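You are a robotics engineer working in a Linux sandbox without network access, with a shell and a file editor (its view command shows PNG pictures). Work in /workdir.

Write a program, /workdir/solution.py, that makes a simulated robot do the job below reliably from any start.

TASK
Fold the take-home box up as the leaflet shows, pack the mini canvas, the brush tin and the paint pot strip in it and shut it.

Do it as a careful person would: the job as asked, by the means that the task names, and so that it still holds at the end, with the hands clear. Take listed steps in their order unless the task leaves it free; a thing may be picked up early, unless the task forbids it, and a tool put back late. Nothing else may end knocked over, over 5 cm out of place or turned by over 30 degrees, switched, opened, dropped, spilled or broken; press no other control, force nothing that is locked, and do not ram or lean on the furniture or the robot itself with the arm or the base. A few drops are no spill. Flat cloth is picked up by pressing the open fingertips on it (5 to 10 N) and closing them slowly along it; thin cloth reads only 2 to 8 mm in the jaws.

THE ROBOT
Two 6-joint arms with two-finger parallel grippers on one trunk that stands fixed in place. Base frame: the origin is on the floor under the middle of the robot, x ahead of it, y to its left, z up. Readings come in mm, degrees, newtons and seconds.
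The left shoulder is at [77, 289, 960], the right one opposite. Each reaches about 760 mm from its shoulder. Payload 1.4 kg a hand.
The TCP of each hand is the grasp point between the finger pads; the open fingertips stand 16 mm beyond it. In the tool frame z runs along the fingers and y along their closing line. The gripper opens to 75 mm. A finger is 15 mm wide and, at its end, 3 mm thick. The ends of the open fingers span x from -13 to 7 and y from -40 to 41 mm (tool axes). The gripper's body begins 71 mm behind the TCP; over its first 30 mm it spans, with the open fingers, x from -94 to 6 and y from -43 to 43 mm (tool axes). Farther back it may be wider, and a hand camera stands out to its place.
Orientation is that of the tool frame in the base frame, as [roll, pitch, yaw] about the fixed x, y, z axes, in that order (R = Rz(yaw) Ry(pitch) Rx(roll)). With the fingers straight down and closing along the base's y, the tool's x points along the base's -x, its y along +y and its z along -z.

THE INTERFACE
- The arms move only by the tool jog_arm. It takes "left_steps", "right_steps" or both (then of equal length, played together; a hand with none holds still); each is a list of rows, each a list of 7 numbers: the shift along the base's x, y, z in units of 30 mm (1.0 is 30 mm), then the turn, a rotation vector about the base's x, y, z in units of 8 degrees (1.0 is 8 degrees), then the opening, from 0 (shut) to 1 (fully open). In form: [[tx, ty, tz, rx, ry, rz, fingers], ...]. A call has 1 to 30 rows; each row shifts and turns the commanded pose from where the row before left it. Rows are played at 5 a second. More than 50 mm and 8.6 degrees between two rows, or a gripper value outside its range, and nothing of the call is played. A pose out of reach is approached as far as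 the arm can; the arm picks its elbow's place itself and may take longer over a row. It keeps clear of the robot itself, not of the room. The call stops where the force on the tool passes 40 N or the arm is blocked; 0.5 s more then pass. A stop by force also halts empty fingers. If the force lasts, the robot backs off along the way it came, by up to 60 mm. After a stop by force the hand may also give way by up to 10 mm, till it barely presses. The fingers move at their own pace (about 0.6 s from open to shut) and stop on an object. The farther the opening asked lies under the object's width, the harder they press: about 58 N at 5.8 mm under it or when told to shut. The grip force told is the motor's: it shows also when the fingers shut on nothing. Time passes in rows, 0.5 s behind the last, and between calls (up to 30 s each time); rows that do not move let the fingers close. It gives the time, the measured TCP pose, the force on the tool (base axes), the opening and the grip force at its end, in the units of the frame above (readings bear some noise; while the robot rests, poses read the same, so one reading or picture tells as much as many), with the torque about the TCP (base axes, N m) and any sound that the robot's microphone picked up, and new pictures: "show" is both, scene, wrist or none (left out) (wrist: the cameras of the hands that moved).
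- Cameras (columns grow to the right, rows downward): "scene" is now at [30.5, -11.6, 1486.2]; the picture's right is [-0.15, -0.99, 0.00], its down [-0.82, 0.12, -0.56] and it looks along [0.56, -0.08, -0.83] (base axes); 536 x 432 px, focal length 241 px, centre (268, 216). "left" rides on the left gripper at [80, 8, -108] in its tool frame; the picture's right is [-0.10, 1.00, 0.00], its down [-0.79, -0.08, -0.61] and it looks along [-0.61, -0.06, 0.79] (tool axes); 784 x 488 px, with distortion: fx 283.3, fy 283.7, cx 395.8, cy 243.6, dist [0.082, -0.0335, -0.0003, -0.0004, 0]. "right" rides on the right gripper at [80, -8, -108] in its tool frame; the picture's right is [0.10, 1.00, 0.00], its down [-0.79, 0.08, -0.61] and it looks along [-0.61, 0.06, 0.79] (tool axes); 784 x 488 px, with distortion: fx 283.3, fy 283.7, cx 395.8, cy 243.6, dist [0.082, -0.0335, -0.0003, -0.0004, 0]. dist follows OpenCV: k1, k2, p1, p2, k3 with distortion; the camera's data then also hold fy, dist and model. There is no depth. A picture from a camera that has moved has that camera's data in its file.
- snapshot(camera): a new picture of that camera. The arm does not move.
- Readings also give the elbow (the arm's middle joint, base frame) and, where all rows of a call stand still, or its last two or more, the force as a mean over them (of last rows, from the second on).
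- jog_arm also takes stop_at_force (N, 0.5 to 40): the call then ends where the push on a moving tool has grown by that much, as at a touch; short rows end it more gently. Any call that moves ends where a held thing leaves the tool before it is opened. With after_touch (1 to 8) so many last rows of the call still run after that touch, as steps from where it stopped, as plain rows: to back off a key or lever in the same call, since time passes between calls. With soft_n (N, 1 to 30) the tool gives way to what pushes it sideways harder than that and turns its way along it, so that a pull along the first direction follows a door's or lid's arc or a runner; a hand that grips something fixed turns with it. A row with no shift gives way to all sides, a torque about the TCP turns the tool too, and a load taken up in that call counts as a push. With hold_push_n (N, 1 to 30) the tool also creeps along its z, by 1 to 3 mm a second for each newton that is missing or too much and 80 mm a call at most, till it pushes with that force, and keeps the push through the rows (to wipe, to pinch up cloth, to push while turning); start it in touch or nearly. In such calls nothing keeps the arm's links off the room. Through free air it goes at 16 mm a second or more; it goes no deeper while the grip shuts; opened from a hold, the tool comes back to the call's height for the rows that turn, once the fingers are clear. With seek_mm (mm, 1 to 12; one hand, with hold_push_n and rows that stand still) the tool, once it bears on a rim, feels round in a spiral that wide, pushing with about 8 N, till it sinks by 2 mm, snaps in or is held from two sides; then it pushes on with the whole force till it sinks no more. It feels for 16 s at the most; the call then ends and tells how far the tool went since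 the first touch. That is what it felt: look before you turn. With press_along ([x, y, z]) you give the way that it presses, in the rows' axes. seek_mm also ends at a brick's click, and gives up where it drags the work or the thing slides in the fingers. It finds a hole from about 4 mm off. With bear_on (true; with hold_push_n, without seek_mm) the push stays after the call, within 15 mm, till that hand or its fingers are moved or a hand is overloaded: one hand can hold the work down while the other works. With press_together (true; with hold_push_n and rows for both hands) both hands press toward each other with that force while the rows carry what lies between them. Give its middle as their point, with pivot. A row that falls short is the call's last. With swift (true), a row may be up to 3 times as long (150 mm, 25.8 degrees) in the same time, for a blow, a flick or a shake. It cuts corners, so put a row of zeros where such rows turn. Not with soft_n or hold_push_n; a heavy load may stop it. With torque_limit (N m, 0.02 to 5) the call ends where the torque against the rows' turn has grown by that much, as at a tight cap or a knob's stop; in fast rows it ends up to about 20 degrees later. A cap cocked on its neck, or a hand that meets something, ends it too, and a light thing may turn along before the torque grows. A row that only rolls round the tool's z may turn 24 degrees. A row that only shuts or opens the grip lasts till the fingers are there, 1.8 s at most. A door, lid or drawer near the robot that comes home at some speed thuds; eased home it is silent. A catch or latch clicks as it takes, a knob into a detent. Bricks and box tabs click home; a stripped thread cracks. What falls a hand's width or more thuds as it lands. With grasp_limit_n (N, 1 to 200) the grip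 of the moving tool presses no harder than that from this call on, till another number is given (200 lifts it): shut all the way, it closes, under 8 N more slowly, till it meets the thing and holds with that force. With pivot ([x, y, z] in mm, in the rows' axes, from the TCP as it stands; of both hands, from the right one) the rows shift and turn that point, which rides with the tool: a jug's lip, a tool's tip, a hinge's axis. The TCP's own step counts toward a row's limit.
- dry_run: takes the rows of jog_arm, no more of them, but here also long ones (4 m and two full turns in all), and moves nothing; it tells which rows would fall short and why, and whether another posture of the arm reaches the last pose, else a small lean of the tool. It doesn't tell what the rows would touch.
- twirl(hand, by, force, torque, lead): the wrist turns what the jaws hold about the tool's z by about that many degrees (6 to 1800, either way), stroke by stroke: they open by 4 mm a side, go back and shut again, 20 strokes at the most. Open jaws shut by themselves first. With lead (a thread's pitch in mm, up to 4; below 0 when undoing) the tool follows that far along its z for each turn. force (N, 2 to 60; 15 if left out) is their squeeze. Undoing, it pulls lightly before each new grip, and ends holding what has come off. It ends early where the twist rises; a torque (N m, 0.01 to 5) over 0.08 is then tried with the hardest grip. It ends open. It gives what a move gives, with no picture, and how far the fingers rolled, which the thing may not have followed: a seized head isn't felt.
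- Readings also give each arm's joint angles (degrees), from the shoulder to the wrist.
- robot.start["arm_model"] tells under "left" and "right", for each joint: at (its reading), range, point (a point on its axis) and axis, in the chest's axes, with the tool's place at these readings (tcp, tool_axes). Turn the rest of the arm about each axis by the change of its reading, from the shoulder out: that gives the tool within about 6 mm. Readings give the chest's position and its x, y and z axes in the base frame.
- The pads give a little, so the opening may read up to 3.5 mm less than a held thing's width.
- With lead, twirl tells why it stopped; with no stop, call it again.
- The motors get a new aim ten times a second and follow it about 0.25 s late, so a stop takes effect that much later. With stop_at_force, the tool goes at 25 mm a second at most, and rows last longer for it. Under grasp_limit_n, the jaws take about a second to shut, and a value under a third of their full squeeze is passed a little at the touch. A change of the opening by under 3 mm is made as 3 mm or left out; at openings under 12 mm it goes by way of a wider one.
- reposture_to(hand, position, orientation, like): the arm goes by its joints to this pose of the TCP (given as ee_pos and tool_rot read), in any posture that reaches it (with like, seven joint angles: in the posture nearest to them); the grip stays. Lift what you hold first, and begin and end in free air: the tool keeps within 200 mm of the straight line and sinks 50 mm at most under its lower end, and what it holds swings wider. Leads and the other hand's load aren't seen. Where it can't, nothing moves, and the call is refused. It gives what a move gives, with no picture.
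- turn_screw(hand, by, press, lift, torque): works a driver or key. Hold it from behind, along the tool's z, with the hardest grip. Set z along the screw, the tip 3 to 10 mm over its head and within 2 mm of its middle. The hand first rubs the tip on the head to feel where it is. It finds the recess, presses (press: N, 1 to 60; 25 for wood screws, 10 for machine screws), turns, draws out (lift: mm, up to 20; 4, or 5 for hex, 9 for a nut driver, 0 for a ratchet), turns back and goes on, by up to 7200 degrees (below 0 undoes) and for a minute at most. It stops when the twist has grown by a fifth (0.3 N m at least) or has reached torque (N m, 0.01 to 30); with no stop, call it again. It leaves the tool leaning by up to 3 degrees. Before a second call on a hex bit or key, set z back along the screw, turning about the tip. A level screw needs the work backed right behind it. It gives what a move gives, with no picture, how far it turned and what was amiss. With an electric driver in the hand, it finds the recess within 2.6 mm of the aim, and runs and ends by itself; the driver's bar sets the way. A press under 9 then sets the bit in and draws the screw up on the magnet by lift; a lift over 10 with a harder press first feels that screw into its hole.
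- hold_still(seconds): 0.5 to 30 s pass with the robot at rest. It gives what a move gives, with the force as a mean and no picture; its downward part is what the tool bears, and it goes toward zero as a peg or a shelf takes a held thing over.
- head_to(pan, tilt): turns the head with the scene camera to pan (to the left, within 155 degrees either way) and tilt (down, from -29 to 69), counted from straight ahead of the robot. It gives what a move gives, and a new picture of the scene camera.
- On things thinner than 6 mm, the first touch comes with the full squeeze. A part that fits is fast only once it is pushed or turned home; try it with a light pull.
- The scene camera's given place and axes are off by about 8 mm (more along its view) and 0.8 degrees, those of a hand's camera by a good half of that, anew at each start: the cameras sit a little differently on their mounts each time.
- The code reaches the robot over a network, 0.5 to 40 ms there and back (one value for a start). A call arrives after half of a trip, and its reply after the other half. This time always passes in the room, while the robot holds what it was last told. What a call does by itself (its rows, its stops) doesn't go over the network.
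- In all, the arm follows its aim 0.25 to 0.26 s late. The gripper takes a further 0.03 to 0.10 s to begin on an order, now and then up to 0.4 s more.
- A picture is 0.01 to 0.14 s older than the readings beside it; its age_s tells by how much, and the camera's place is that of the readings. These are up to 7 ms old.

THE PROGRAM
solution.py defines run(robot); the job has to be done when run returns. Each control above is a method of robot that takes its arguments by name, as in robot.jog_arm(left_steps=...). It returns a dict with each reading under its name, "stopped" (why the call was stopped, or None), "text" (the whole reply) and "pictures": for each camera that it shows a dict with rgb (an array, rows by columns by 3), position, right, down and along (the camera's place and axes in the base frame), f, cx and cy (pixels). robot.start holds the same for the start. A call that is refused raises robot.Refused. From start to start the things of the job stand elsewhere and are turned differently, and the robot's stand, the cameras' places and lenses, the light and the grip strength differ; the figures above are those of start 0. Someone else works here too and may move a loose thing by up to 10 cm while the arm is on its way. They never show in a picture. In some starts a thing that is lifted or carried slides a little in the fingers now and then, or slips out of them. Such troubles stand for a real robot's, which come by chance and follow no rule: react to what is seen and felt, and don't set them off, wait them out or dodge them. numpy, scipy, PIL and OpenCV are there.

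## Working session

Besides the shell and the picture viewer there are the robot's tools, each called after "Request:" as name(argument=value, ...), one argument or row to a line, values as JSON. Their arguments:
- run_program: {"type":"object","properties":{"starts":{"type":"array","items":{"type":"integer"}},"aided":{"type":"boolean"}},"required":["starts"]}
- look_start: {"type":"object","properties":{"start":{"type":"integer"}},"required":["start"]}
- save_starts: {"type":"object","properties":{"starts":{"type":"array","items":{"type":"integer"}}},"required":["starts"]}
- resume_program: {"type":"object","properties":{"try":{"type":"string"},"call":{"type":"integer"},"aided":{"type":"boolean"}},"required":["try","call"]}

Start 0 reads:
time_s: 0.0
left_ee_pos: [318.1, 101.2, 940.3]
left_tool_rot: [179.8, 0.4, 179.3]
left_force: [-0.7, -1.0, -1.1]
left_moment: [-0.02, 0.03, -0.01]
left_finger_gap: 74.9
left_finger_force: 0.0
left_joint angles: [33.6, 20.0, 0.0, 90.0, 69.8, 90.4, 32.9]
left_elbow: [152.1, 239.0, 1208.1]
right_ee_pos: [281.8, -179.2, 993.9]
right_tool_rot: [179.4, -0.3, -179.5]
right_force: [-0.5, -0.5, -0.3]
right_moment: [0.01, 0.03, 0.07]
right_finger_gap: 74.9
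right_finger_force: 0.0
right_joint angles: [24.1, 4.4, 0.0, 96.9, 78.7, 89.3, 23.6]
right_elbow: [97.3, -284.1, 1223.1]
chest position: [0.1, 0.1, 960.0]
chest axes: [[1.0, 0.0, 0.0], [0.0, 1.0, 0.0], [0.0, 0.0, 1.0]]
head pan, tilt: [-8.6, 55.6]
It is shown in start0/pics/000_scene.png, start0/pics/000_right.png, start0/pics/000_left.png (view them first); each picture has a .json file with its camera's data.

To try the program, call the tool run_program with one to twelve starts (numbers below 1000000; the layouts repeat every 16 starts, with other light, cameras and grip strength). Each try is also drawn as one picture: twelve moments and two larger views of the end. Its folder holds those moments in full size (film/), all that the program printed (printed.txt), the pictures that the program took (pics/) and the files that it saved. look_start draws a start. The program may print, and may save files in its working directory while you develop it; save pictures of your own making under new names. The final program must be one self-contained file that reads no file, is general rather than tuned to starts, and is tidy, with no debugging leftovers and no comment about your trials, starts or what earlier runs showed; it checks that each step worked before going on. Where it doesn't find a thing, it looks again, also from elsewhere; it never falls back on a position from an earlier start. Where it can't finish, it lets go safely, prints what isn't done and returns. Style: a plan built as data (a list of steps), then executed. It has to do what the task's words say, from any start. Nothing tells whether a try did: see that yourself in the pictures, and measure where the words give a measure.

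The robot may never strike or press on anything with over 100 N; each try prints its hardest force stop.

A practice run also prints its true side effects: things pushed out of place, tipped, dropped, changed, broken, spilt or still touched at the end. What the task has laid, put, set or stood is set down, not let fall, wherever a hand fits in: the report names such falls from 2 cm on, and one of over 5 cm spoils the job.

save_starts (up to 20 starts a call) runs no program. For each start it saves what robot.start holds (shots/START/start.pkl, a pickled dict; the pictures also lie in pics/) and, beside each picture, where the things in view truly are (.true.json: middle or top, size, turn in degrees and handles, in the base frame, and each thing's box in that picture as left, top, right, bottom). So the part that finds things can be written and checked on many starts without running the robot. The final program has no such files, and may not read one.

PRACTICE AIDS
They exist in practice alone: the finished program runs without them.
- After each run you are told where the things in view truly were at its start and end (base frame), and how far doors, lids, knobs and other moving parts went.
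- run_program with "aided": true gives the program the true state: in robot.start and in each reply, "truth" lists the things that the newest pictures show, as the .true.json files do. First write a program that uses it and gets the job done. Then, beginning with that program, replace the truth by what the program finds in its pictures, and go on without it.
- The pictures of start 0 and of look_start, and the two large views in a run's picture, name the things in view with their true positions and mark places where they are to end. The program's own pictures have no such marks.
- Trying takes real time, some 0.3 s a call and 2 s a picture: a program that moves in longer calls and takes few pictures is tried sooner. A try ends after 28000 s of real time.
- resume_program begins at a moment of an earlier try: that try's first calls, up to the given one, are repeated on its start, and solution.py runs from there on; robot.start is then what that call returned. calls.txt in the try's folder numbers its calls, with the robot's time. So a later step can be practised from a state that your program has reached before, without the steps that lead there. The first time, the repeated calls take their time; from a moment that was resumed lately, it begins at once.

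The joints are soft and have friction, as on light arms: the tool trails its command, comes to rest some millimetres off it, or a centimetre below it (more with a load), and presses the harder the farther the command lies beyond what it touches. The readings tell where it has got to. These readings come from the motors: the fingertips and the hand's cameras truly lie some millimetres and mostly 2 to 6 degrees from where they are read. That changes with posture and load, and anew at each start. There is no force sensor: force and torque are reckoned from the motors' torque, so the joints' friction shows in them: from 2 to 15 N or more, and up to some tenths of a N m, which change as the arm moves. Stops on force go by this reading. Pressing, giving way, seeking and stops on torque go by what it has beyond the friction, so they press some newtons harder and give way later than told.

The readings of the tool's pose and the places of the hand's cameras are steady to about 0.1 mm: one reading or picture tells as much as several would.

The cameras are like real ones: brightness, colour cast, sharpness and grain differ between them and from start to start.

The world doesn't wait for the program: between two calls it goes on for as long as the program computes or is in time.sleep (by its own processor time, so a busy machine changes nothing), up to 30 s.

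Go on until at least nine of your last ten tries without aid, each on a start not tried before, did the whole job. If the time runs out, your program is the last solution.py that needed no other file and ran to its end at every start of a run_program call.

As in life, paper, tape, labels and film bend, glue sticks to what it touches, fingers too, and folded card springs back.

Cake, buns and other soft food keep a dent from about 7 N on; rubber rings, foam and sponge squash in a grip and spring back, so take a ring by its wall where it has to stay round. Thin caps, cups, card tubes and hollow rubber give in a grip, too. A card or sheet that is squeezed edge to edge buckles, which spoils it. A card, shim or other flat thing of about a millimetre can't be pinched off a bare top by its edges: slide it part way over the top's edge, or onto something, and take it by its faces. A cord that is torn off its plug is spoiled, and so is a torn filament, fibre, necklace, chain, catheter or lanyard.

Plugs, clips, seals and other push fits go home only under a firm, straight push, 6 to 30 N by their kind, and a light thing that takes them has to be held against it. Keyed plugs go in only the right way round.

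```bash
cd /workdir; ls -laR . | head -50; cat start0/pics/*.json; nproc; free -g; python3 -V; pip list 2>/dev/null
```

```text
.:
total 16
drwxr-xr-x  4 agent agent 4096 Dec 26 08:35 .
drwxr-xr-x 22 root  root  4096 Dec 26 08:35 ..
drwxr-xr-x  2 agent agent 4096 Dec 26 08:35 pics
drwxr-xr-x  3 agent agent 4096 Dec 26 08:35 start0

./pics:
total 8
drwxr-xr-x 2 agent agent 4096 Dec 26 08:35 .
drwxr-xr-x 4 agent agent 4096 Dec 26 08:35 ..

./start0:
total 12
drwxr-xr-x 3 agent agent 4096 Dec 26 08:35 .
drwxr-xr-x 4 agent agent 4096 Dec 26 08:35 ..
drwxr-xr-x 2 agent agent 4096 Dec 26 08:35 pics

./start0/pics:
total 1532
drwxr-xr-x 2 agent agent   4096 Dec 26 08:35 .
drwxr-xr-x 3 agent agent   4096 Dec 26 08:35 ..
-rw-r--r-- 1 agent agent    275 Jan  1  1970 000_left.json
-rw-r--r-- 1 agent agent 587950 Jan  1  1970 000_left.png
-rw-r--r-- 1 agent agent    273 Jan  1  1970 000_right.json
-rw-r--r-- 1 agent agent 590861 Jan  1  1970 000_right.png
-rw-r--r-- 1 agent agent    196 Jan  1  1970 000_scene.json
-rw-r--r-- 1 agent agent 363408 Jan  1  1970 000_scene.png
{"position": [238.7, 109.9, 1046.3], "right": [0.1091, 0.9941, 0.0026], "down": [0.7818, -0.0873, 0.6175], "along": [0.614, -0.0652, -0.7866], "f": 283.3, "cx": 395.8, "cy": 243.6, "fy": 283.7, "dist": [0.082, -0.0335, -0.0003, -0.0004, 0], "model": "radial", "age_s": 0.041}{"position": [204.4, -188.2, 1103.8], "right": [-0.1062, 0.9943, 0.0103], "down": [0.7893, 0.078, 0.609], "along": [0.6048, 0.0727, -0.793], "f": 283.3, "cx": 395.8, "cy": 243.6, "fy": 283.7, "dist": [0.082, -0.0335, -0.0003, -0.0004, 0], "model": "radial", "age_s": 0.022}{"position": [30.5, -11.6, 1486.2], "right": [-0.1495, -0.9888, 0.0], "down": [-0.8159, 0.1234, -0.5649], "along": [0.5585, -0.0845, -0.8252], "f": 240.7, "cx": 268.0, "cy": 216.0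, "age_s": 0.034}2
               total        used        free      shared  buff/cache   available
Mem:               3           0           3           0           0           3
Swap:              0           0           0
Python 3.13.15
```

View /workdir/start0/pics/000_scene.png

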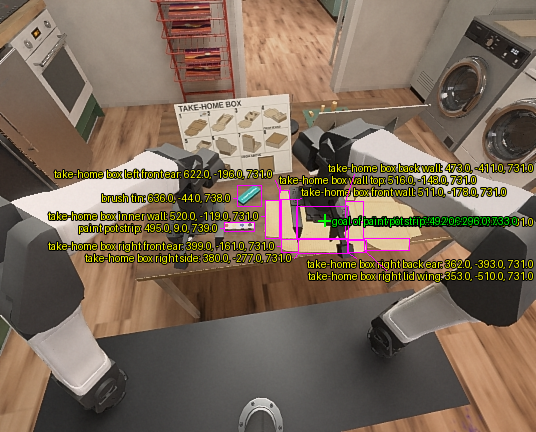

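View /workdir/start0/pics/000_left.png

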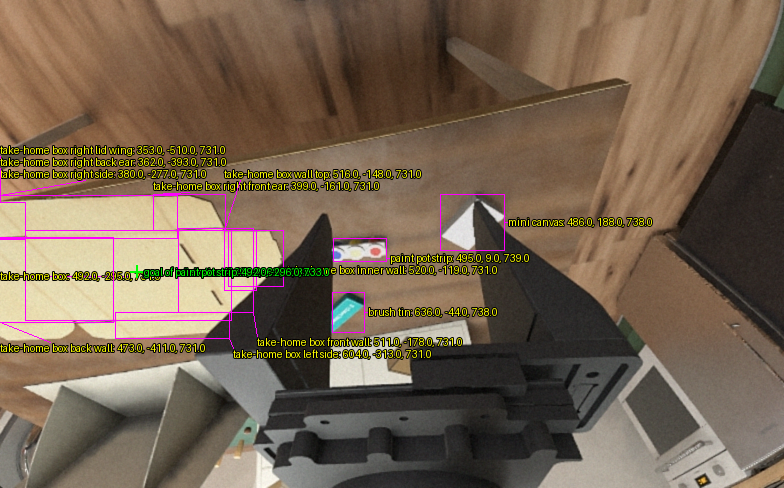

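View /workdir/start0/pics/000_right.png

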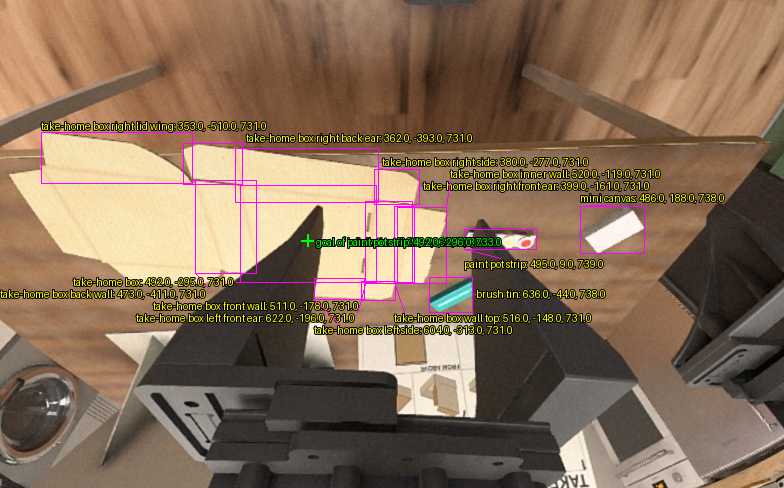

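Request:
save_starts(
  starts=[0,1,2,3,4,5,6,7,8,9,10,11,12,13,14,15],
)

```text
shots/0: start.pkl, pics/000_scene.true.json, pics/000_right.true.json, pics/000_left.true.json
shots/1: start.pkl, pics/000_scene.true.json, pics/000_right.true.json, pics/000_left.true.json
shots/2: start.pkl, pics/000_scene.true.json, pics/000_right.true.json, pics/000_left.true.json
shots/3: start.pkl, pics/000_scene.true.json, pics/000_right.true.json, pics/000_left.true.json
shots/4: start.pkl, pics/000_scene.true.json, pics/000_right.true.json, pics/000_left.true.json
shots/5: start.pkl, pics/000_scene.true.json, pics/000_right.true.json, pics/000_left.true.json
shots/6: start.pkl, pics/000_scene.true.json, pics/000_right.true.json, pics/000_left.true.json
shots/7: start.pkl, pics/000_scene.true.json, pics/000_right.true.json, pics/000_left.true.json
shots/8: start.pkl, pics/000_scene.true.json, pics/000_right.true.json, pics/000_left.true.json
shots/9: start.pkl, pics/000_scene.true.json, pics/000_right.true.json, pics/000_left.true.json
shots/10: start.pkl, pics/000_scene.true.json, pics/000_right.true.json, pics/000_left.true.json
shots/11: start.pkl, pics/000_scene.true.json, pics/000_right.true.json, pics/000_left.true.json
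shots/12: start.pkl, pics/000_scene.true.json, pics/000_right.true.json, pics/000_left.true.json
shots/13: start.pkl, pics/000_scene.true.json, pics/000_right.true.json, pics/000_left.true.json
shots/14: start.pkl, pics/000_scene.true.json, pics/000_right.true.json, pics/000_left.true.json
shots/15: start.pkl, pics/000_scene.true.json, pics/000_right.true.json, pics/000_left.true.json
```

Request:
look_start(
  start=1,
)

```text
time_s: 0.0
left_ee_pos: [319.2, 91.9, 942.0]
left_tool_rot: [-179.1, 0.0, 179.2]
left_force: [-0.2, 0.5, -0.4]
left_moment: [-0.01, 0.01, -0.01]
left_finger_gap: 74.9
left_finger_force: 0.1
left_joint angles: [34.2, 21.1, 0.0, 88.2, 70.2, 89.3, 33.4]
left_elbow: [155.0, 234.9, 1206.0]
right_ee_pos: [342.9, -192.7, 966.0]
right_tool_rot: [179.1, -0.1, -179.4]
right_force: [-1.3, 0.4, 0.2]
right_moment: [0.01, -0.01, 0.0]
right_finger_gap: 74.9
right_finger_force: 0.2
right_joint angles: [17.8, 15.7, 0.0, 89.9, 74.3, 89.1, 17.1]
right_elbow: [147.0, -271.9, 1214.1]
chest position: [0.1, -0.1, 960.1]
chest axes: [[1.0, 0.0, 0.0], [0.0, 1.0, 0.0], [0.0, 0.0, 1.0]]
head pan, tilt: [3.2, 52.8]
pictures: runs/002_start1/pics/000_scene.png, runs/002_start1/pics/000_right.png, runs/002_start1/pics/000_left.png
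```

```bash
cd /workdir; cat shots/0/pics/000_scene.true.json; echo; python3 -c "
import pickle
d=pickle.load(open('shots/0/start.pkl','rb'))
for k,v in d.items():
    if k!='pictures': print(k, v)
for k,v in d['pictures'].items(): print(k, {a:(b if a!='rgb' else b.shape) for a,b in v.items()})
"; python3 -c "
import numpy, scipy, cv2, PIL; print(numpy.__version__, scipy.__version__, cv2.__version__, PIL.__version__)
import importlib
for m in ['mujoco','matplotlib','skimage','numba','torch','sklearn']:
    try: importlib.import_module(m); print(m,'yes')
    except Exception as e: print(m,'no')
"; which gcc g++ cc
```

```text
{"time_s": 0.0, "things": [{"name": "take-home box", "centre": [492.0, -295.0, 731.0], "size": [173.0, 183.0, 3.0], "yaw": 171.0, "tilt": 0, "foot_top_z": [730.0, 733.0], "box": [296, 206, 348, 239]}, {"name": "mini canvas", "centre": [486.0, 188.0, 738.0], "size": [70.0, 50.0, 16.0], "yaw": 136.0, "tilt": 0, "foot_top_z": [730.0, 746.0]}, {"name": "take-home box inside", "top": [492.0, -296.0, 733.0], "size": [146.0, 146.0], "yaw": 171.0}, {"name": "brush tin", "centre": [636.0, -44.0, 738.0], "size": [100.0, 36.0, 16.0], "yaw": -51.0, "tilt": 0, "foot_top_z": [730.0, 746.0], "box": [237, 185, 261, 206]}, {"name": "paint pot strip", "centre": [495.0, 9.0, 739.0], "size": [112.0, 26.0, 18.0], "yaw": -96.0, "tilt": 0, "foot_top_z": [730.0, 748.0], "box": [224, 222, 254, 231]}, {"name": "take-home box right front ear", "centre": [399.0, -161.0, 731.0], "handles": [[407.0, -139.0, 731.0]], "moves": "turns", "axis": [0.99, -0.16, 0.0], "pivot": [394.0, -190.0, 731.0], "now": -0.0, "shut_open": [90.0, 0.0], "box": [281, 239, 298, 252]}, {"name": "take-home box right side", "centre": [380.0, -277.0, 731.0], "moves": "turns", "axis": [0.16, 0.99, 0.0], "pivot":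 [407.0, -281.0, 731.0], "now": -0.0, "shut_open": [90.0, 0.0], "box": [298, 238, 348, 253]}, {"name": "take-home box front wall", "centre": [511.0, -178.0, 731.0], "moves": "turns", "axis": [0.99, -0.16, 0.0], "pivot": [507.0, -204.0, 731.0], "now": -0.0, "shut_open": [90.0, 0.0], "box": [280, 199, 297, 239]}, {"name": "take-home box right back ear", "centre": [362.0, -393.0, 731.0], "handles": [[363.0, -416.0, 731.0]], "moves": "turns", "axis": [-0.99, 0.16, 0.0], "pivot": [366.0, -364.0, 731.0], "now": 0.0, "shut_open": [90.0, 0.0], "box": [347, 240, 366, 252]}, {"name": "take-home box wall top", "centre": [516.0, -148.0, 731.0], "moves": "turns", "axis": [0.99, -0.16, 0.0], "pivot": [515.0, -152.0, 731.0], "now": -0.0, "shut_open": [90.0, 0.0], "box": [279, 200, 281, 238]}, {"name": "take-home box inner wall", "centre": [520.0, -119.0, 731.0], "handles": [[523.0, -101.0, 731.0]], "moves": "turns", "axis": [0.99, -0.16, 0.0], "pivot": [516.0, -145.0, 731.0], "now": -0.0, "shut_open": [90.0, 0.0], "box": [265, 200, 280, 238]}, {"name": "take-home box back wall", "centre": [473.0, -411.0, 731.0], "moves": "turns", "axis": [-0.99, 0.16, 0.0], "pivot": [478.0, -385.0, 731.0], "now": -0.0, "shut_open": [90.0, 0.0], "box": [345, 201, 363, 239]}, {"name": "take-home box left front ear", "centre": [622.0, -196.0, 731.0], "handles": [[615.0, -172.0, 731.0]], "moves": "turns", "axis": [0.99, -0.16, 0.0], "pivot": [618.0, -226.0, 731.0], "now": -0.0, "shut_open": [90.0, 0.0], "box": [279, 190, 289, 199]}, {"name": "take-home box right lid wing", "centre": [353.0, -510.0, 731.0], "handles": [[336.0, -520.0, 731.0]], "moves": "turns", "axis": [0.16, 0.99, 0.0], "pivot": [375.0, -510.0, 731.0], "now": 0.0, "shut_open": [90.0, 0.0], "box": [364, 238, 409, 250]}, {"name": "take-home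 box left side", "centre": [604.0, -313.0, 731.0], "moves": "turns", "axis": [-0.16, -0.99, 0.0], "pivot": [578.0, -308.0, 731.0], "now": -0.0, "shut_open": [90.0, 0.0]}]}
stopped None
text time_s: 0.0
left_ee_pos: [318.1, 101.2, 940.3]
left_tool_rot: [179.8, 0.4, 179.3]
left_force: [-0.7, -1.0, -1.1]
left_moment: [-0.02, 0.03, -0.01]
left_finger_gap: 74.9
left_finger_force: 0.0
left_joint angles: [33.6, 20.0, 0.0, 90.0, 69.8, 90.4, 32.9]
left_elbow: [152.1, 239.0, 1208.1]
right_ee_pos: [281.8, -179.2, 993.9]
right_tool_rot: [179.4, -0.3, -179.5]
right_force: [-0.5, -0.5, -0.3]
right_moment: [0.01, 0.03, 0.07]
right_finger_gap: 74.9
right_finger_force: 0.0
right_joint angles: [24.1, 4.4, 0.0, 96.9, 78.7, 89.3, 23.6]
right_elbow: [97.3, -284.1, 1223.1]
chest position: [0.1, 0.1, 960.0]
chest axes: [[1.0, 0.0, 0.0], [0.0, 1.0, 0.0], [0.0, 0.0, 1.0]]
head pan, tilt: [-8.6, 55.6]
time_s 0.0
left_ee_pos [318.1, 101.2, 940.3]
left_tool_rot [179.8, 0.4, 179.3]
left_force [-0.7, -1.0, -1.1]
left_moment [-0.02, 0.03, -0.01]
left_finger_gap 74.9
left_finger_force 0.0
left_joint angles [33.6, 20.0, 0.0, 90.0, 69.8, 90.4, 32.9]
left_elbow [152.1, 239.0, 1208.1]
right_ee_pos [281.8, -179.2, 993.9]
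right_tool_rot [179.4, -0.3, -179.5]
right_force [-0.5, -0.5, -0.3]
right_moment [0.01, 0.03, 0.07]
right_finger_gap 74.9
right_finger_force 0.0
right_joint angles [24.1, 4.4, 0.0, 96.9, 78.7, 89.3, 23.6]
right_elbow [97.3, -284.1, 1223.1]
chest position [0.1, 0.1, 960.0]
chest axes [[1.0, 0.0, 0.0], [0.0, 1.0, 0.0], [0.0, 0.0, 1.0]]
head pan, tilt [-8.6, 55.6]
arm_model {'left': {'at': [33.59, 19.99, 0.0, 89.98, 69.77, 90.39, 32.89], 'range': [[-148.0, 173.0], [-88.0, 118.0], [0.0, 0.0], [2.0, 175.0], [-88.0, 88.0], [2.0, 178.0], [-118.0, 118.0]], 'point': [[60.0, 300.0, -40.9], [76.6, 288.9, 0.0], [76.6, 288.9, 0.0], [151.8, 239.0, 248.1], [360.7, 100.2, 220.8], [393.9, 78.2, 147.0], [361.3, 100.2, 111.5]], 'axis': [[0.0, 0.0, -1.0], [0.5532, 0.833, 0.0], [0.0, 0.0, 0.0], [0.5532, 0.833, 0.0], [0.5532, 0.833, 0.0], [0.833, -0.5532, 0.0045], [-0.0076, -0.0032, 1.0]], 'slides': [False, False, False, False, False, False, False], 'tcp': [318.3, 101.2, -19.8], 'tool_axes': [[-0.9999, 0.0122, -0.0075], [0.0121, 0.9999, 0.0033], [0.0076, 0.0032, -1.0]]}, 'right': {'at': [24.12, 4.38, 0.0, 96.92, 78.68, 89.31, 23.63], 'range': [[-148.0, 173.0], [-88.0, 118.0], [0.0, 0.0], [2.0, 175.0], [-88.0, 88.0], [2.0, 178.0], [-118.0, 118.0]], 'point': [[60.0, -300.0, -40.9], [78.2, -291.8, 0.0], [78.2, -291.8, 0.0], [96.6, -283.6, 263.2], [326.6, -180.6, 274.1], [362.7, -164.4, 200.1], [326.5, -180.2, 164.8]], 'axis': [[0.0, 0.0, 1.0], [-0.4087, 0.9127, 0.0], [0.0, 0.0, 0.0], [-0.4087, 0.9127, 0.0], [-0.4087, 0.9127, 0.0], [-0.9127, -0.4087, -0.0004], [-0.0045, 0.0111, -0.9999]], 'slides': [False, False, False, False, False, False, False], 'tcp': [281.9, -179.1, 34.0], 'tool_axes': [[-1.0, -0.0086, 0.0044], [-0.0086, 0.9999, 0.0112], [-0.0045, 0.0111, -0.9999]]}}
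scene {'position': array([  30.5,  -11.6, 1486.2]), 'right': array([-0.1495, -0.9888,  0.    ]), 'down': array([-0.8159,  0.1234, -0.5649]), 'along': array([ 0.5585, -0.0845, -0.8252]), 'f': 240.7, 'cx': 268.0, 'cy': 216.0, 'age_s': 0.034, 'rgb': (432, 536, 3)}
right {'position': array([ 204.4, -188.2, 1103.8]), 'right': array([-0.1062,  0.9943,  0.0103]), 'down': array([0.7893, 0.078 , 0.609 ]), 'along': array([ 0.6048,  0.0727, -0.793 ]), 'f': 283.3, 'cx': 395.8, 'cy': 243.6, 'fy': 283.7, 'dist': array([ 0.082 , -0.0335, -0.0003, -0.0004,  0.    ]), 'model': 'radial', 'age_s': 0.022, 'rgb': (488, 784, 3)}
left {'position': array([ 238.7,  109.9, 1046.3]), 'right': array([0.1091, 0.9941, 0.0026]), 'down': array([ 0.7818, -0.0873,  0.6175]), 'along': array([ 0.614 , -0.0652, -0.7866]), 'f': 283.3, 'cx': 395.8, 'cy': 243.6, 'fy': 283.7, 'dist': array([ 0.082 , -0.0335, -0.0003, -0.0004,  0.    ]), 'model': 'radial', 'age_s': 0.041, 'rgb': (488, 784, 3)}
2.3.5 1.16.1 4.12.0 12.3.0
mujoco yes
matplotlib no
skimage no
numba no
torch no
sklearn nowhich: no gcc in (/usr/local/sbin:/usr/local/bin:/usr/sbin:/usr/bin:/sbin:/bin)
which: no g++ in (/usr/local/sbin:/usr/local/bin:/usr/sbin:/usr/bin:/sbin:/bin)
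which: no cc in (/usr/local/sbin:/usr/local/bin:/usr/sbin:/usr/bin:/sbin:/bin)
```

View /workdir/shots/1/pics/000_scene.png

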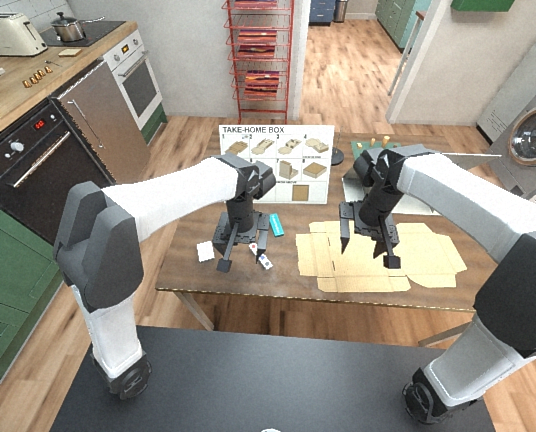

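```bash
cd /workdir; cat > lay.py <<'E'
import json,glob,pickle,numpy as np
for s in range(16):
    T={}
    for f in glob.glob(f'shots/{s}/pics/*.true.json'):
        for t in json.load(open(f))['things']:
            T[t['name']]=t
    d=pickle.load(open(f'shots/{s}/start.pkl','rb'))
    print(s, d['left_ee_pos'], d['right_ee_pos'], d['head pan, tilt'])
    for n in ['take-home box','mini canvas','brush tin','paint pot strip']:
        if n in T: print('   ',n,T[n]['centre'],T[n]['size'],T[n]['yaw'])
    print('   ',[n for n in T if not n.startswith('take-home') and n not in ['mini canvas','brush tin','paint pot strip']])
    if s in(0,1,2):
        b=T['take-home box']; c=np.array(b['centre']); a=np.radians(b['yaw']); R=np.array([[np.cos(a),-np.sin(a),0],[np.sin(a),np.cos(a),0],[0,0,1]])
        for n,t in T.items():
            if 'pivot' in t:
                print('      ',n,'c',np.round(R.T@(t['centre']-c)),'p',np.round(R.T@(t['pivot']-c)),'ax',np.round(R.T@t['axis'],1),t['shut_open'],[np.round(R.T@(h-c)) for h in t.get('handles',[])])
E
python3 lay.py
python3 -c "
from PIL import Image
ims=[Image.open(f'shots/{s}/pics/000_scene.png') for s in range(16)]
for k in range(2):
    W=Image.new('RGB',(536*3,432*3))
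    for i,im in enumerate(ims[k*8:k*8+9]): W.paste(im,((i%3)*536,(i//3)*432))
    W.save(f'pics/scenes{k}.png')
"
```

```text
0 [318.1, 101.2, 940.3] [281.8, -179.2, 993.9] [-8.6, 55.6]
    take-home box [492.0, -295.0, 731.0] [173.0, 183.0, 3.0] 171.0
    mini canvas [486.0, 188.0, 738.0] [70.0, 50.0, 16.0] 136.0
    brush tin [636.0, -44.0, 738.0] [100.0, 36.0, 16.0] -51.0
    paint pot strip [495.0, 9.0, 739.0] [112.0, 26.0, 18.0] -96.0
    []
       take-home box right front ear c [ 113. -118.    0.] p [113. -88.   0.] ax [-1.  0.  0.] [90.0, 0.0] [array([ 108., -141.,    0.])]
       take-home box right side c [113.  -0.   0.] p [86. -1.  0.] ax [-0. -1.  0.] [90.0, 0.0] []
       take-home box front wall c [  -0. -119.    0.] p [ -1. -92.   0.] ax [-1.  0.  0.] [90.0, 0.0] []
       take-home box right back ear c [113. 117.   0.] p [114.  88.   0.] ax [ 1. -0.  0.] [90.0, 0.0] [array([108., 140.,   0.])]
       take-home box wall top c [  -1. -149.    0.] p [  -0. -145.    0.] ax [-1.  0.  0.] [90.0, 0.0] []
       take-home box inner wall c [  -0. -178.    0.] p [  -0. -152.    0.] ax [-1.  0.  0.] [90.0, 0.0] [array([  -0., -196.,    0.])]
       take-home box back wall c [  1. 118.   0.] p [-0. 91.  0.] ax [ 1. -0.  0.] [90.0, 0.0] []
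       take-home box left front ear c [-113. -118.    0.] p [-114.  -88.    0.] ax [-1.  0.  0.] [90.0, 0.0] [array([-102., -141.,    0.])]
       take-home box right lid wing c [104. 234.   0.] p [ 82. 231.   0.] ax [-0. -1.  0.] [90.0, 0.0] [array([119., 247.,   0.])]
       take-home box left side c [-113.    0.    0.] p [-87.  -1.   0.] ax [0. 1. 0.] [90.0, 0.0] []
1 [319.2, 91.9, 942.0] [342.9, -192.7, 966.0] [3.2, 52.8]
    take-home box [472.0, -267.0, 731.0] [173.0, 183.0, 3.0] -175.0
    mini canvas [437.0, 260.0, 738.0] [70.0, 50.0, 16.0] -158.0
    brush tin [569.0, 20.0, 738.0] [100.0, 36.0, 16.0] -160.0
    paint pot strip [434.0, 66.0, 739.0] [112.0, 26.0, 18.0] -140.0
    []
       take-home box right front ear c [ 112. -118.    0.] p [113. -88.   0.] ax [-1.  0.  0.] [90.0, 0.0] [array([ 108., -141.,    0.])]
       take-home box right side c [113.  -1.   0.] p [86. -1.  0.] ax [-0. -1.  0.] [90.0, 0.0] []
       take-home box front wall c [  -0. -118.    0.] p [ -1. -91.   0.] ax [-1.  0.  0.] [90.0, 0.0] []
       take-home box wall top c [  -1. -147.    0.] p [  -1. -144.    0.] ax [-1.  0.  0.] [90.0, 0.0] []
       take-home box inner wall c [  -1. -178.    0.] p [  -1. -151.    0.] ax [-1.  0.  0.] [90.0, 0.0] [array([  -1., -196.,    0.])]
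       take-home box right back ear c [114. 118.   0.] p [114.  87.   0.] ax [ 1. -0.  0.] [90.0, 0.0] [array([110., 140.,   0.])]
       take-home box back wall c [  0. 118.   0.] p [ 1. 91.  0.] ax [ 1. -0.  0.] [90.0, 0.0] []
       take-home box left front ear c [-114. -117.    0.] p [-114.  -87.    0.] ax [-1.  0.  0.] [90.0, 0.0] [array([-104., -140.,    0.])]
       take-home box left side c [-113.    1.    0.] p [-86.   1.   0.] ax [0. 1. 0.] [90.0, 0.0] []
       take-home box left back ear c [-112.  118.    0.] p [-114.   89.    0.] ax [ 1. -0.  0.] [90.0, 0.0] [array([-102.,  141.,    0.])]
       take-home box right lid wing c [104. 235.   0.] p [ 83. 231.   0.] ax [-0. -1.  0.] [90.0, 0.0] [array([121., 246.,   0.])]
2 [365.6, 142.8, 940.8] [315.6, -105.6, 940.5] [-2.5, 56.7]
    take-home box [540.0, -190.0, 731.0] [173.0, 183.0, 3.0] 153.0
    mini canvas [454.0, 171.0, 738.0] [70.0, 50.0, 16.0] -39.0
    brush tin [565.0, 235.0, 738.0] [100.0, 36.0, 16.0] -8.0
    paint pot strip [616.0, 61.0, 739.0] [112.0, 26.0, 18.0] 130.0
    []
       take-home box right side c [114.  -0.   0.] p [87. -1.  0.] ax [-0. -1.  0.] [90.0, 0.0] []
       take-home box right back ear c [114. 118.   0.] p [115.  88.   0.] ax [ 1. -0.  0.] [90.0, 0.0] [array([109., 140.,   0.])]
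       take-home box right front ear c [ 113. -118.    0.] p [115. -89.   0.] ax [-1.  0.  0.] [90.0, 0.0] [array([ 109., -141.,    0.])]
       take-home box right lid wing c [104. 235.   0.] p [ 83. 231.   0.] ax [-0. -1.  0.] [90.0, 0.0] [array([120., 246.,   0.])]
       take-home box back wall c [  0. 118.   0.] p [ 1. 91.  0.] ax [ 1. -0.  0.] [90.0, 0.0] []
       take-home box front wall c [   1. -119.    0.] p [  1. -92.   0.] ax [-1.  0.  0.] [90.0, 0.0] []
       take-home box wall top c [   0. -148.    0.] p [   1. -144.    0.] ax [-1.  0.  0.] [90.0, 0.0] []
       take-home box inner wall c [   0. -177.    0.] p [  -0. -152.    0.] ax [-1.  0.  0.] [90.0, 0.0] [array([  -0., -195.,    0.])]
       take-home box lid c [  1. 232.   0.] p [  1. 144.   0.] ax [ 1. -0.  0.] [90.0, 0.0] []
       take-home box left side c [-112.    0.    0.] p [-85.   0.   0.] ax [0. 1. 0.] [90.0, 0.0] []
       take-home box left back ear c [-112.  118.    0.] p [-113.   88.    0.] ax [ 1. -0.  0.] [90.0, 0.0] [array([-102.,  140.,    0.])]
3 [359.7, 167.6, 940.4] [309.7, -117.9, 987.3] [8.6, 64.6]
    take-home box [417.0, -124.0, 731.0] [173.0, 183.0, 3.0] 177.0
    mini canvas [399.0, 162.0, 738.0] [70.0, 50.0, 16.0] -160.0
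    brush tin [417.0, 246.0, 738.0] [100.0, 36.0, 16.0] 3.0
    paint pot strip [281.0, 88.0, 739.0] [112.0, 26.0, 18.0] -134.0
    ['box leaflet']
4 [361.6, 159.6, 939.8] [304.8, -131.4, 999.0] [-5.5, 62.2]
    take-home box [376.0, -212.0, 731.0] [173.0, 183.0, 3.0] -176.0
    mini canvas [424.0, 209.0, 738.0] [70.0, 50.0, 16.0] 112.0
    brush tin [545.0, 243.0, 738.0] [100.0, 36.0, 16.0] 159.0
    paint pot strip [394.0, 104.0, 739.0] [112.0, 26.0, 18.0] -175.0
    ['box leaflet']
5 [314.3, 107.8, 976.9] [354.6, -172.3, 940.2] [-4.1, 62.4]
    take-home box [397.0, -160.0, 731.0] [173.0, 183.0, 3.0] -178.0
    mini canvas [491.0, 243.0, 738.0] [70.0, 50.0, 16.0] 142.0
    brush tin [503.0, 65.0, 738.0] [100.0, 36.0, 16.0] -46.0
    paint pot strip [343.0, 131.0, 739.0] [112.0, 26.0, 18.0] -107.0
    []
6 [291.9, 162.6, 1004.2] [319.4, -89.5, 940.6] [1.1, 65.3]
    take-home box [351.0, -124.0, 731.0] [173.0, 183.0, 3.0] 152.0
    mini canvas [306.0, 176.0, 738.0] [70.0, 50.0, 16.0] 157.0
    brush tin [402.0, 156.0, 738.0] [100.0, 36.0, 16.0] 76.0
    paint pot strip [472.0, 198.0, 739.0] [112.0, 26.0, 18.0] -101.0
    []
7 [303.6, 144.0, 967.9] [309.2, -119.5, 984.6] [-8.0, 62.3]
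    take-home box [386.0, -205.0, 731.0] [173.0, 183.0, 3.0] -168.0
    mini canvas [400.0, 185.0, 738.0] [70.0, 50.0, 16.0] -24.0
    brush tin [494.0, 116.0, 738.0] [100.0, 36.0, 16.0] -85.0
    paint pot strip [319.0, 74.0, 739.0] [112.0, 26.0, 18.0] -110.0
    ['box leaflet']
8 [297.1, 157.7, 985.5] [256.5, -83.9, 996.7] [-4.7, 66.0]
    take-home box [368.0, -105.0, 731.0] [173.0, 183.0, 3.0] -176.0
    mini canvas [362.0, 214.0, 738.0] [70.0, 50.0, 16.0] -104.0
    brush tin [481.0, 142.0, 738.0] [100.0, 36.0, 16.0] -35.0
    paint pot strip [279.0, 128.0, 739.0] [112.0, 26.0, 18.0] -178.0
    []
9 [293.0, 163.2, 988.9] [325.6, -78.0, 939.5] [7.3, 59.7]
    take-home box [443.0, -136.0, 731.0] [173.0, 183.0, 3.0] -171.0
    mini canvas [403.0, 215.0, 738.0] [70.0, 50.0, 16.0] 66.0
    brush tin [552.0, 249.0, 738.0] [100.0, 36.0, 16.0] 57.0
    paint pot strip [486.0, 120.0, 739.0] [112.0, 26.0, 18.0] 19.0
    []
10 [339.6, 200.9, 973.4] [269.5, -29.8, 939.9] [8.1, 61.3]
    take-home box [346.0, -82.0, 731.0] [173.0, 183.0, 3.0] -173.0
    mini canvas [264.0, 315.0, 738.0] [70.0, 50.0, 16.0] 123.0
    brush tin [402.0, 279.0, 738.0] [100.0, 36.0, 16.0] 113.0
    paint pot strip [403.0, 147.0, 739.0] [112.0, 26.0, 18.0] 165.0
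    []
11 [288.8, 419.5, 966.4] [375.9, -222.6, 940.2] [-16.4, 51.8]
    take-home box [405.0, -307.0, 731.0] [173.0, 183.0, 3.0] -167.0
    mini canvas [482.0, 162.0, 738.0] [70.0, 50.0, 16.0] 135.0
    brush tin [512.0, 32.0, 738.0] [100.0, 36.0, 16.0] -72.0
    paint pot strip [395.0, -15.0, 739.0] [112.0, 26.0, 18.0] 152.0
    ['box leaflet']
12 [377.0, 238.5, 939.7] [260.5, -70.7, 1007.7] [3.4, 62.0]
    take-home box [424.0, -148.0, 731.0] [173.0, 183.0, 3.0] 147.0
    mini canvas [427.0, 238.0, 738.0] [70.0, 50.0, 16.0] -179.0
    brush tin [333.0, 307.0, 738.0] [100.0, 36.0, 16.0] -171.0
    paint pot strip [515.0, 136.0, 739.0] [112.0, 26.0, 18.0] 48.0
    ['box leaflet']
13 [333.9, 212.3, 989.3] [257.9, -80.9, 983.1] [12.9, 62.7]
    take-home box [389.0, -109.0, 731.0] [173.0, 183.0, 3.0] 177.0
    mini canvas [333.0, 345.0, 738.0] [70.0, 50.0, 16.0] -155.0
    brush tin [481.0, 187.0, 738.0] [100.0, 36.0, 16.0] 23.0
    paint pot strip [344.0, 153.0, 739.0] [112.0, 26.0, 18.0] 36.0
    []
14 [376.6, 440.6, 943.4] [326.5, -220.1, 972.5] [-15.5, 61.1]
    take-home box [511.0, -311.0, 731.0] [173.0, 183.0, 3.0] 167.0
    mini canvas [490.0, 84.0, 738.0] [70.0, 50.0, 16.0] 90.0
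    brush tin [606.0, 17.0, 738.0] [100.0, 36.0, 16.0] -131.0
    paint pot strip [523.0, -66.0, 739.0] [112.0, 26.0, 18.0] 179.0
    []
15 [370.4, 143.5, 939.7] [300.6, -140.2, 1004.5] [-5.5, 62.9]
    take-home box [384.0, -210.0, 731.0] [173.0, 183.0, 3.0] -171.0
    mini canvas [338.0, 96.0, 738.0] [70.0, 50.0, 16.0] -150.0
    brush tin [438.0, 205.0, 738.0] [100.0, 36.0, 16.0] -12.0
    paint pot strip [481.0, 50.0, 739.0] [112.0, 26.0, 18.0] -177.0
    ['box leaflet']
```

View /workdir/pics/scenes0.png

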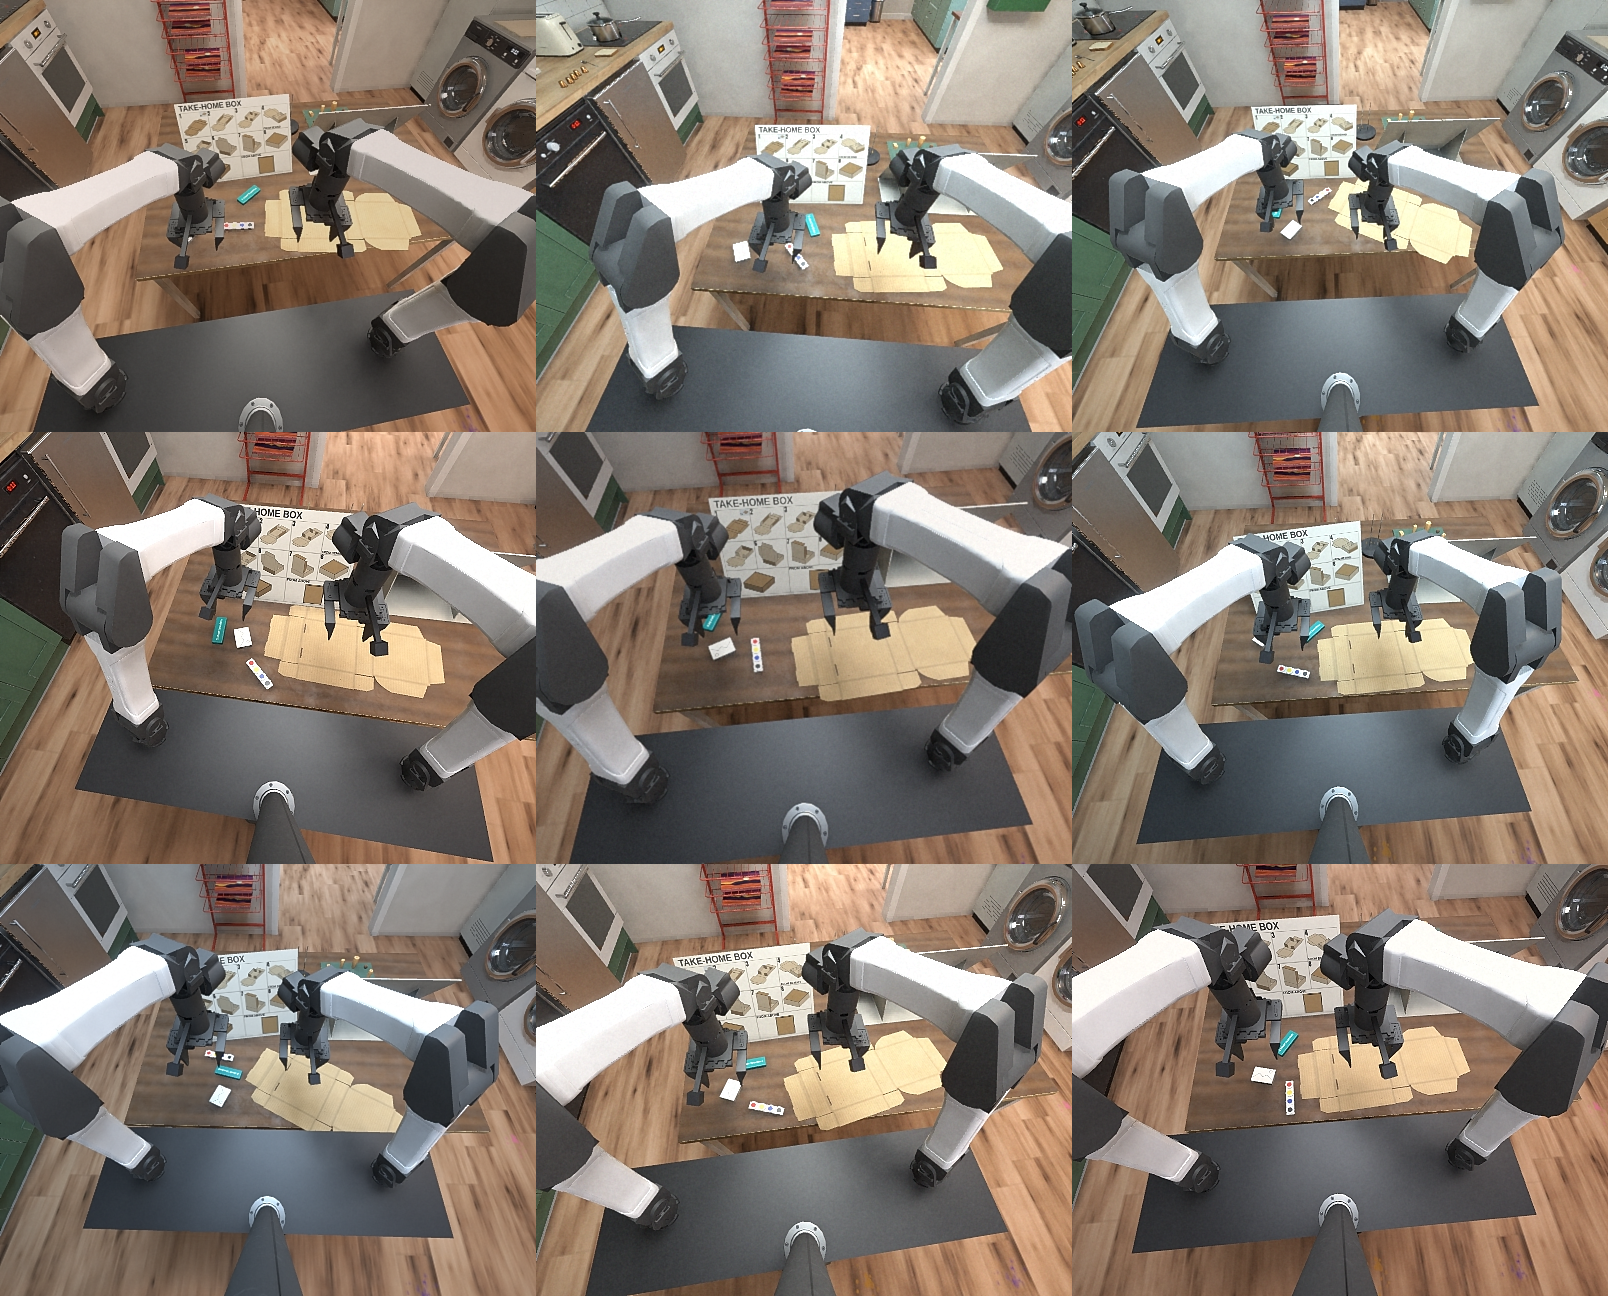

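```bash
cd /workdir; python3 - <<'E'
import json,glob
for s in (3,4,7,11,12,15):
    T={}
    for f in glob.glob(f'shots/{s}/pics/*.true.json'):
        for t in json.load(open(f))['things']:
            T[t['name']]=t
    print(s,T['box leaflet'], T['take-home box']['centre'], T['take-home box']['yaw'])
import numpy as np
A={}
for s in range(16):
    T={}
    for f in glob.glob(f'shots/{s}/pics/*.true.json'):
        for t in json.load(open(f))['things']:
            T[t['name']]=t
    b=T['take-home box']; c=np.array(b['centre']); a=np.radians(b['yaw']); R=np.array([[np.cos(a),-np.sin(a),0],[np.sin(a),np.cos(a),0],[0,0,1]])
    for n,t in T.items():
        if 'pivot' in t:
            A.setdefault(n,[]).append(np.r_[R.T@(t['centre']-c),R.T@(t['pivot']-c),R.T@t['axis'],t['shut_open'],R.T@(t['handles'][0]-c) if 'handles' in t else [0,0,0]])
np.set_printoptions(suppress=True,linewidth=200)
for n,v in A.items(): print(n,len(v),np.round(np.mean(v,0),1))
import mujoco; print(mujoco.__version__)
E
```

```text
3 {'name': 'box leaflet', 'centre': [657.0, 44.0, 863.0], 'size': [420.0, 193.0, 265.0], 'yaw': -90.0, 'tilt': 0, 'foot_top_z': [730.0, 995.0], 'box': [143, 255, 543, 583]} [417.0, -124.0, 731.0] 177.0
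4 {'name': 'box leaflet', 'centre': [714.0, -16.0, 863.0], 'size': [420.0, 193.0, 265.0], 'yaw': -91.0, 'tilt': 0, 'foot_top_z': [730.0, 995.0], 'box': [122, 283, 443, 545]} [376.0, -212.0, 731.0] -176.0
7 {'name': 'box leaflet', 'centre': [691.0, 83.0, 863.0], 'size': [420.0, 193.0, 265.0], 'yaw': -88.0, 'tilt': 0, 'foot_top_z': [730.0, 995.0], 'box': [266, 266, 574, 515]} [386.0, -205.0, 731.0] -168.0
11 {'name': 'box leaflet', 'centre': [689.0, -43.0, 863.0], 'size': [420.0, 193.0, 265.0], 'yaw': -83.0, 'tilt': 0, 'foot_top_z': [730.0, 995.0], 'box': [-35, 301, 238, 556]} [405.0, -307.0, 731.0] -167.0
12 {'name': 'box leaflet', 'centre': [720.0, 69.0, 863.0], 'size': [420.0, 193.0, 265.0], 'yaw': -86.0, 'tilt': 0, 'foot_top_z': [730.0, 995.0], 'box': [87, 281, 430, 560]} [424.0, -148.0, 731.0] 147.0
15 {'name': 'box leaflet', 'centre': [716.0, -14.0, 863.0], 'size': [420.0, 193.0, 265.0], 'yaw': -90.0, 'tilt': 0, 'foot_top_z': [730.0, 995.0], 'box': [168, 270, 474, 527]} [384.0, -210.0, 731.0] -171.0
take-home box right front ear 16 [ 112.5 -117.9    0.   113.5  -88.5    0.    -1.     0.     0.    90.     0.   108.3 -140.5    0. ]
take-home box right side 16 [113.1  -0.3   0.   86.3  -0.2   0.   -0.   -1.    0.   90.    0.    0.    0.    0. ]
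take-home box front wall 16 [  -0.2 -118.3    0.    -0.4  -91.7    0.    -1.     0.     0.    90.     0.     0.     0.     0. ]
take-home box right back ear 16 [113.2 117.3   0.  113.8  88.    0.    1.   -0.    0.   90.    0.  109.  140.    0. ]
take-home box wall top 16 [  -0.6 -148.2    0.    -0.3 -144.6    0.    -1.     0.     0.    90.     0.     0.     0.     0. ]
take-home box inner wall 16 [  -0.6 -177.6    0.    -0.6 -151.4    0.    -1.     0.     0.    90.     0.    -0.7 -195.7    0. ]
take-home box back wall 16 [  0.3 118.1   0.    0.1  91.6   0.    1.   -0.    0.   90.    0.    0.    0.    0. ]
take-home box left front ear 14 [-113.4 -117.4    0.  -113.9  -88.     0.    -1.     0.     0.    90.     0.  -103.  -140.1    0. ]
take-home box right lid wing 10 [103.3 234.5   0.   82.5 231.    0.   -0.   -1.    0.   90.    0.  119.6 246.7   0. ]
take-home box left side 16 [-113.3    0.2    0.   -86.7    0.1    0.     0.     1.     0.    90.     0.     0.     0.     0. ]
take-home box left back ear 12 [-112.8  117.9    0.  -113.6   88.4    0.     1.    -0.     0.    90.     0.  -102.3  140.5    0. ]
take-home box lid 5 [  0.4 231.5   0.    0.2 144.4   0.    1.   -0.    0.   90.    0.    0.    0.    0. ]
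3.10.0
```

```bash
cd /workdir; cat > solution.py <<'E'
import numpy as np, pickle
from scipy.spatial.transform import Rotation as Rot
def RPY(r): return Rot.from_euler('xyz', r, degrees=True)
DOWN=RPY([180,0,180])
def run(robot):
    st=[robot.start]
    def go(hand,p,R,g=1.0,show=None):
        r=st[0]
        p0=np.array(r[hand+'_ee_pos']); R0=RPY(r[hand+'_tool_rot'])
        d=np.array(p)-p0; w=(R*R0.inv()).as_rotvec(degrees=True)
        n=int(max(1,np.ceil(np.linalg.norm(d)/30),np.ceil(np.linalg.norm(w)/7)))
        rows=[list(d/n/30)+list(w/n/8)+[g]]*n
        kw={hand+'_steps':rows}
        if show: kw['show']=show
        r=robot.jog_arm(**kw); st[0]=r
        print(hand,p,r['text'])
        return r
    go('right',[250,-380,1050],DOWN)
    go('left',[250,380,1050],DOWN,show='scene')
    pit=lambda a: Rot.from_euler('y',-a,degrees=True)*DOWN
    go('left',[440,130,1000],pit(0),show='wrist')
    go('left',[480,130,1000],pit(35),show='wrist')
    go('left',[500,130,990],pit(60),show='wrist')
    go('left',[500,-30,990],pit(60),show='wrist')
    go('left',[500,-30,900],pit(60),show='wrist')
    go('left',[500,130,900],pit(60),show='wrist')
    go('left',[300,300,1000],pit(0))
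    go('right',[400,-150,950],pit(-25),show='wrist')
    go('right',[400,-300,950],pit(-25),show='wrist')
    go('right',[400,-30,880],pit(-25),show='wrist')
    print(robot.start.keys())
    print([k for k in dir(robot) if not k.startswith('_')])
    for t in robot.start.get('truth',[]): print(t)
E
```

```text
(no output)
```

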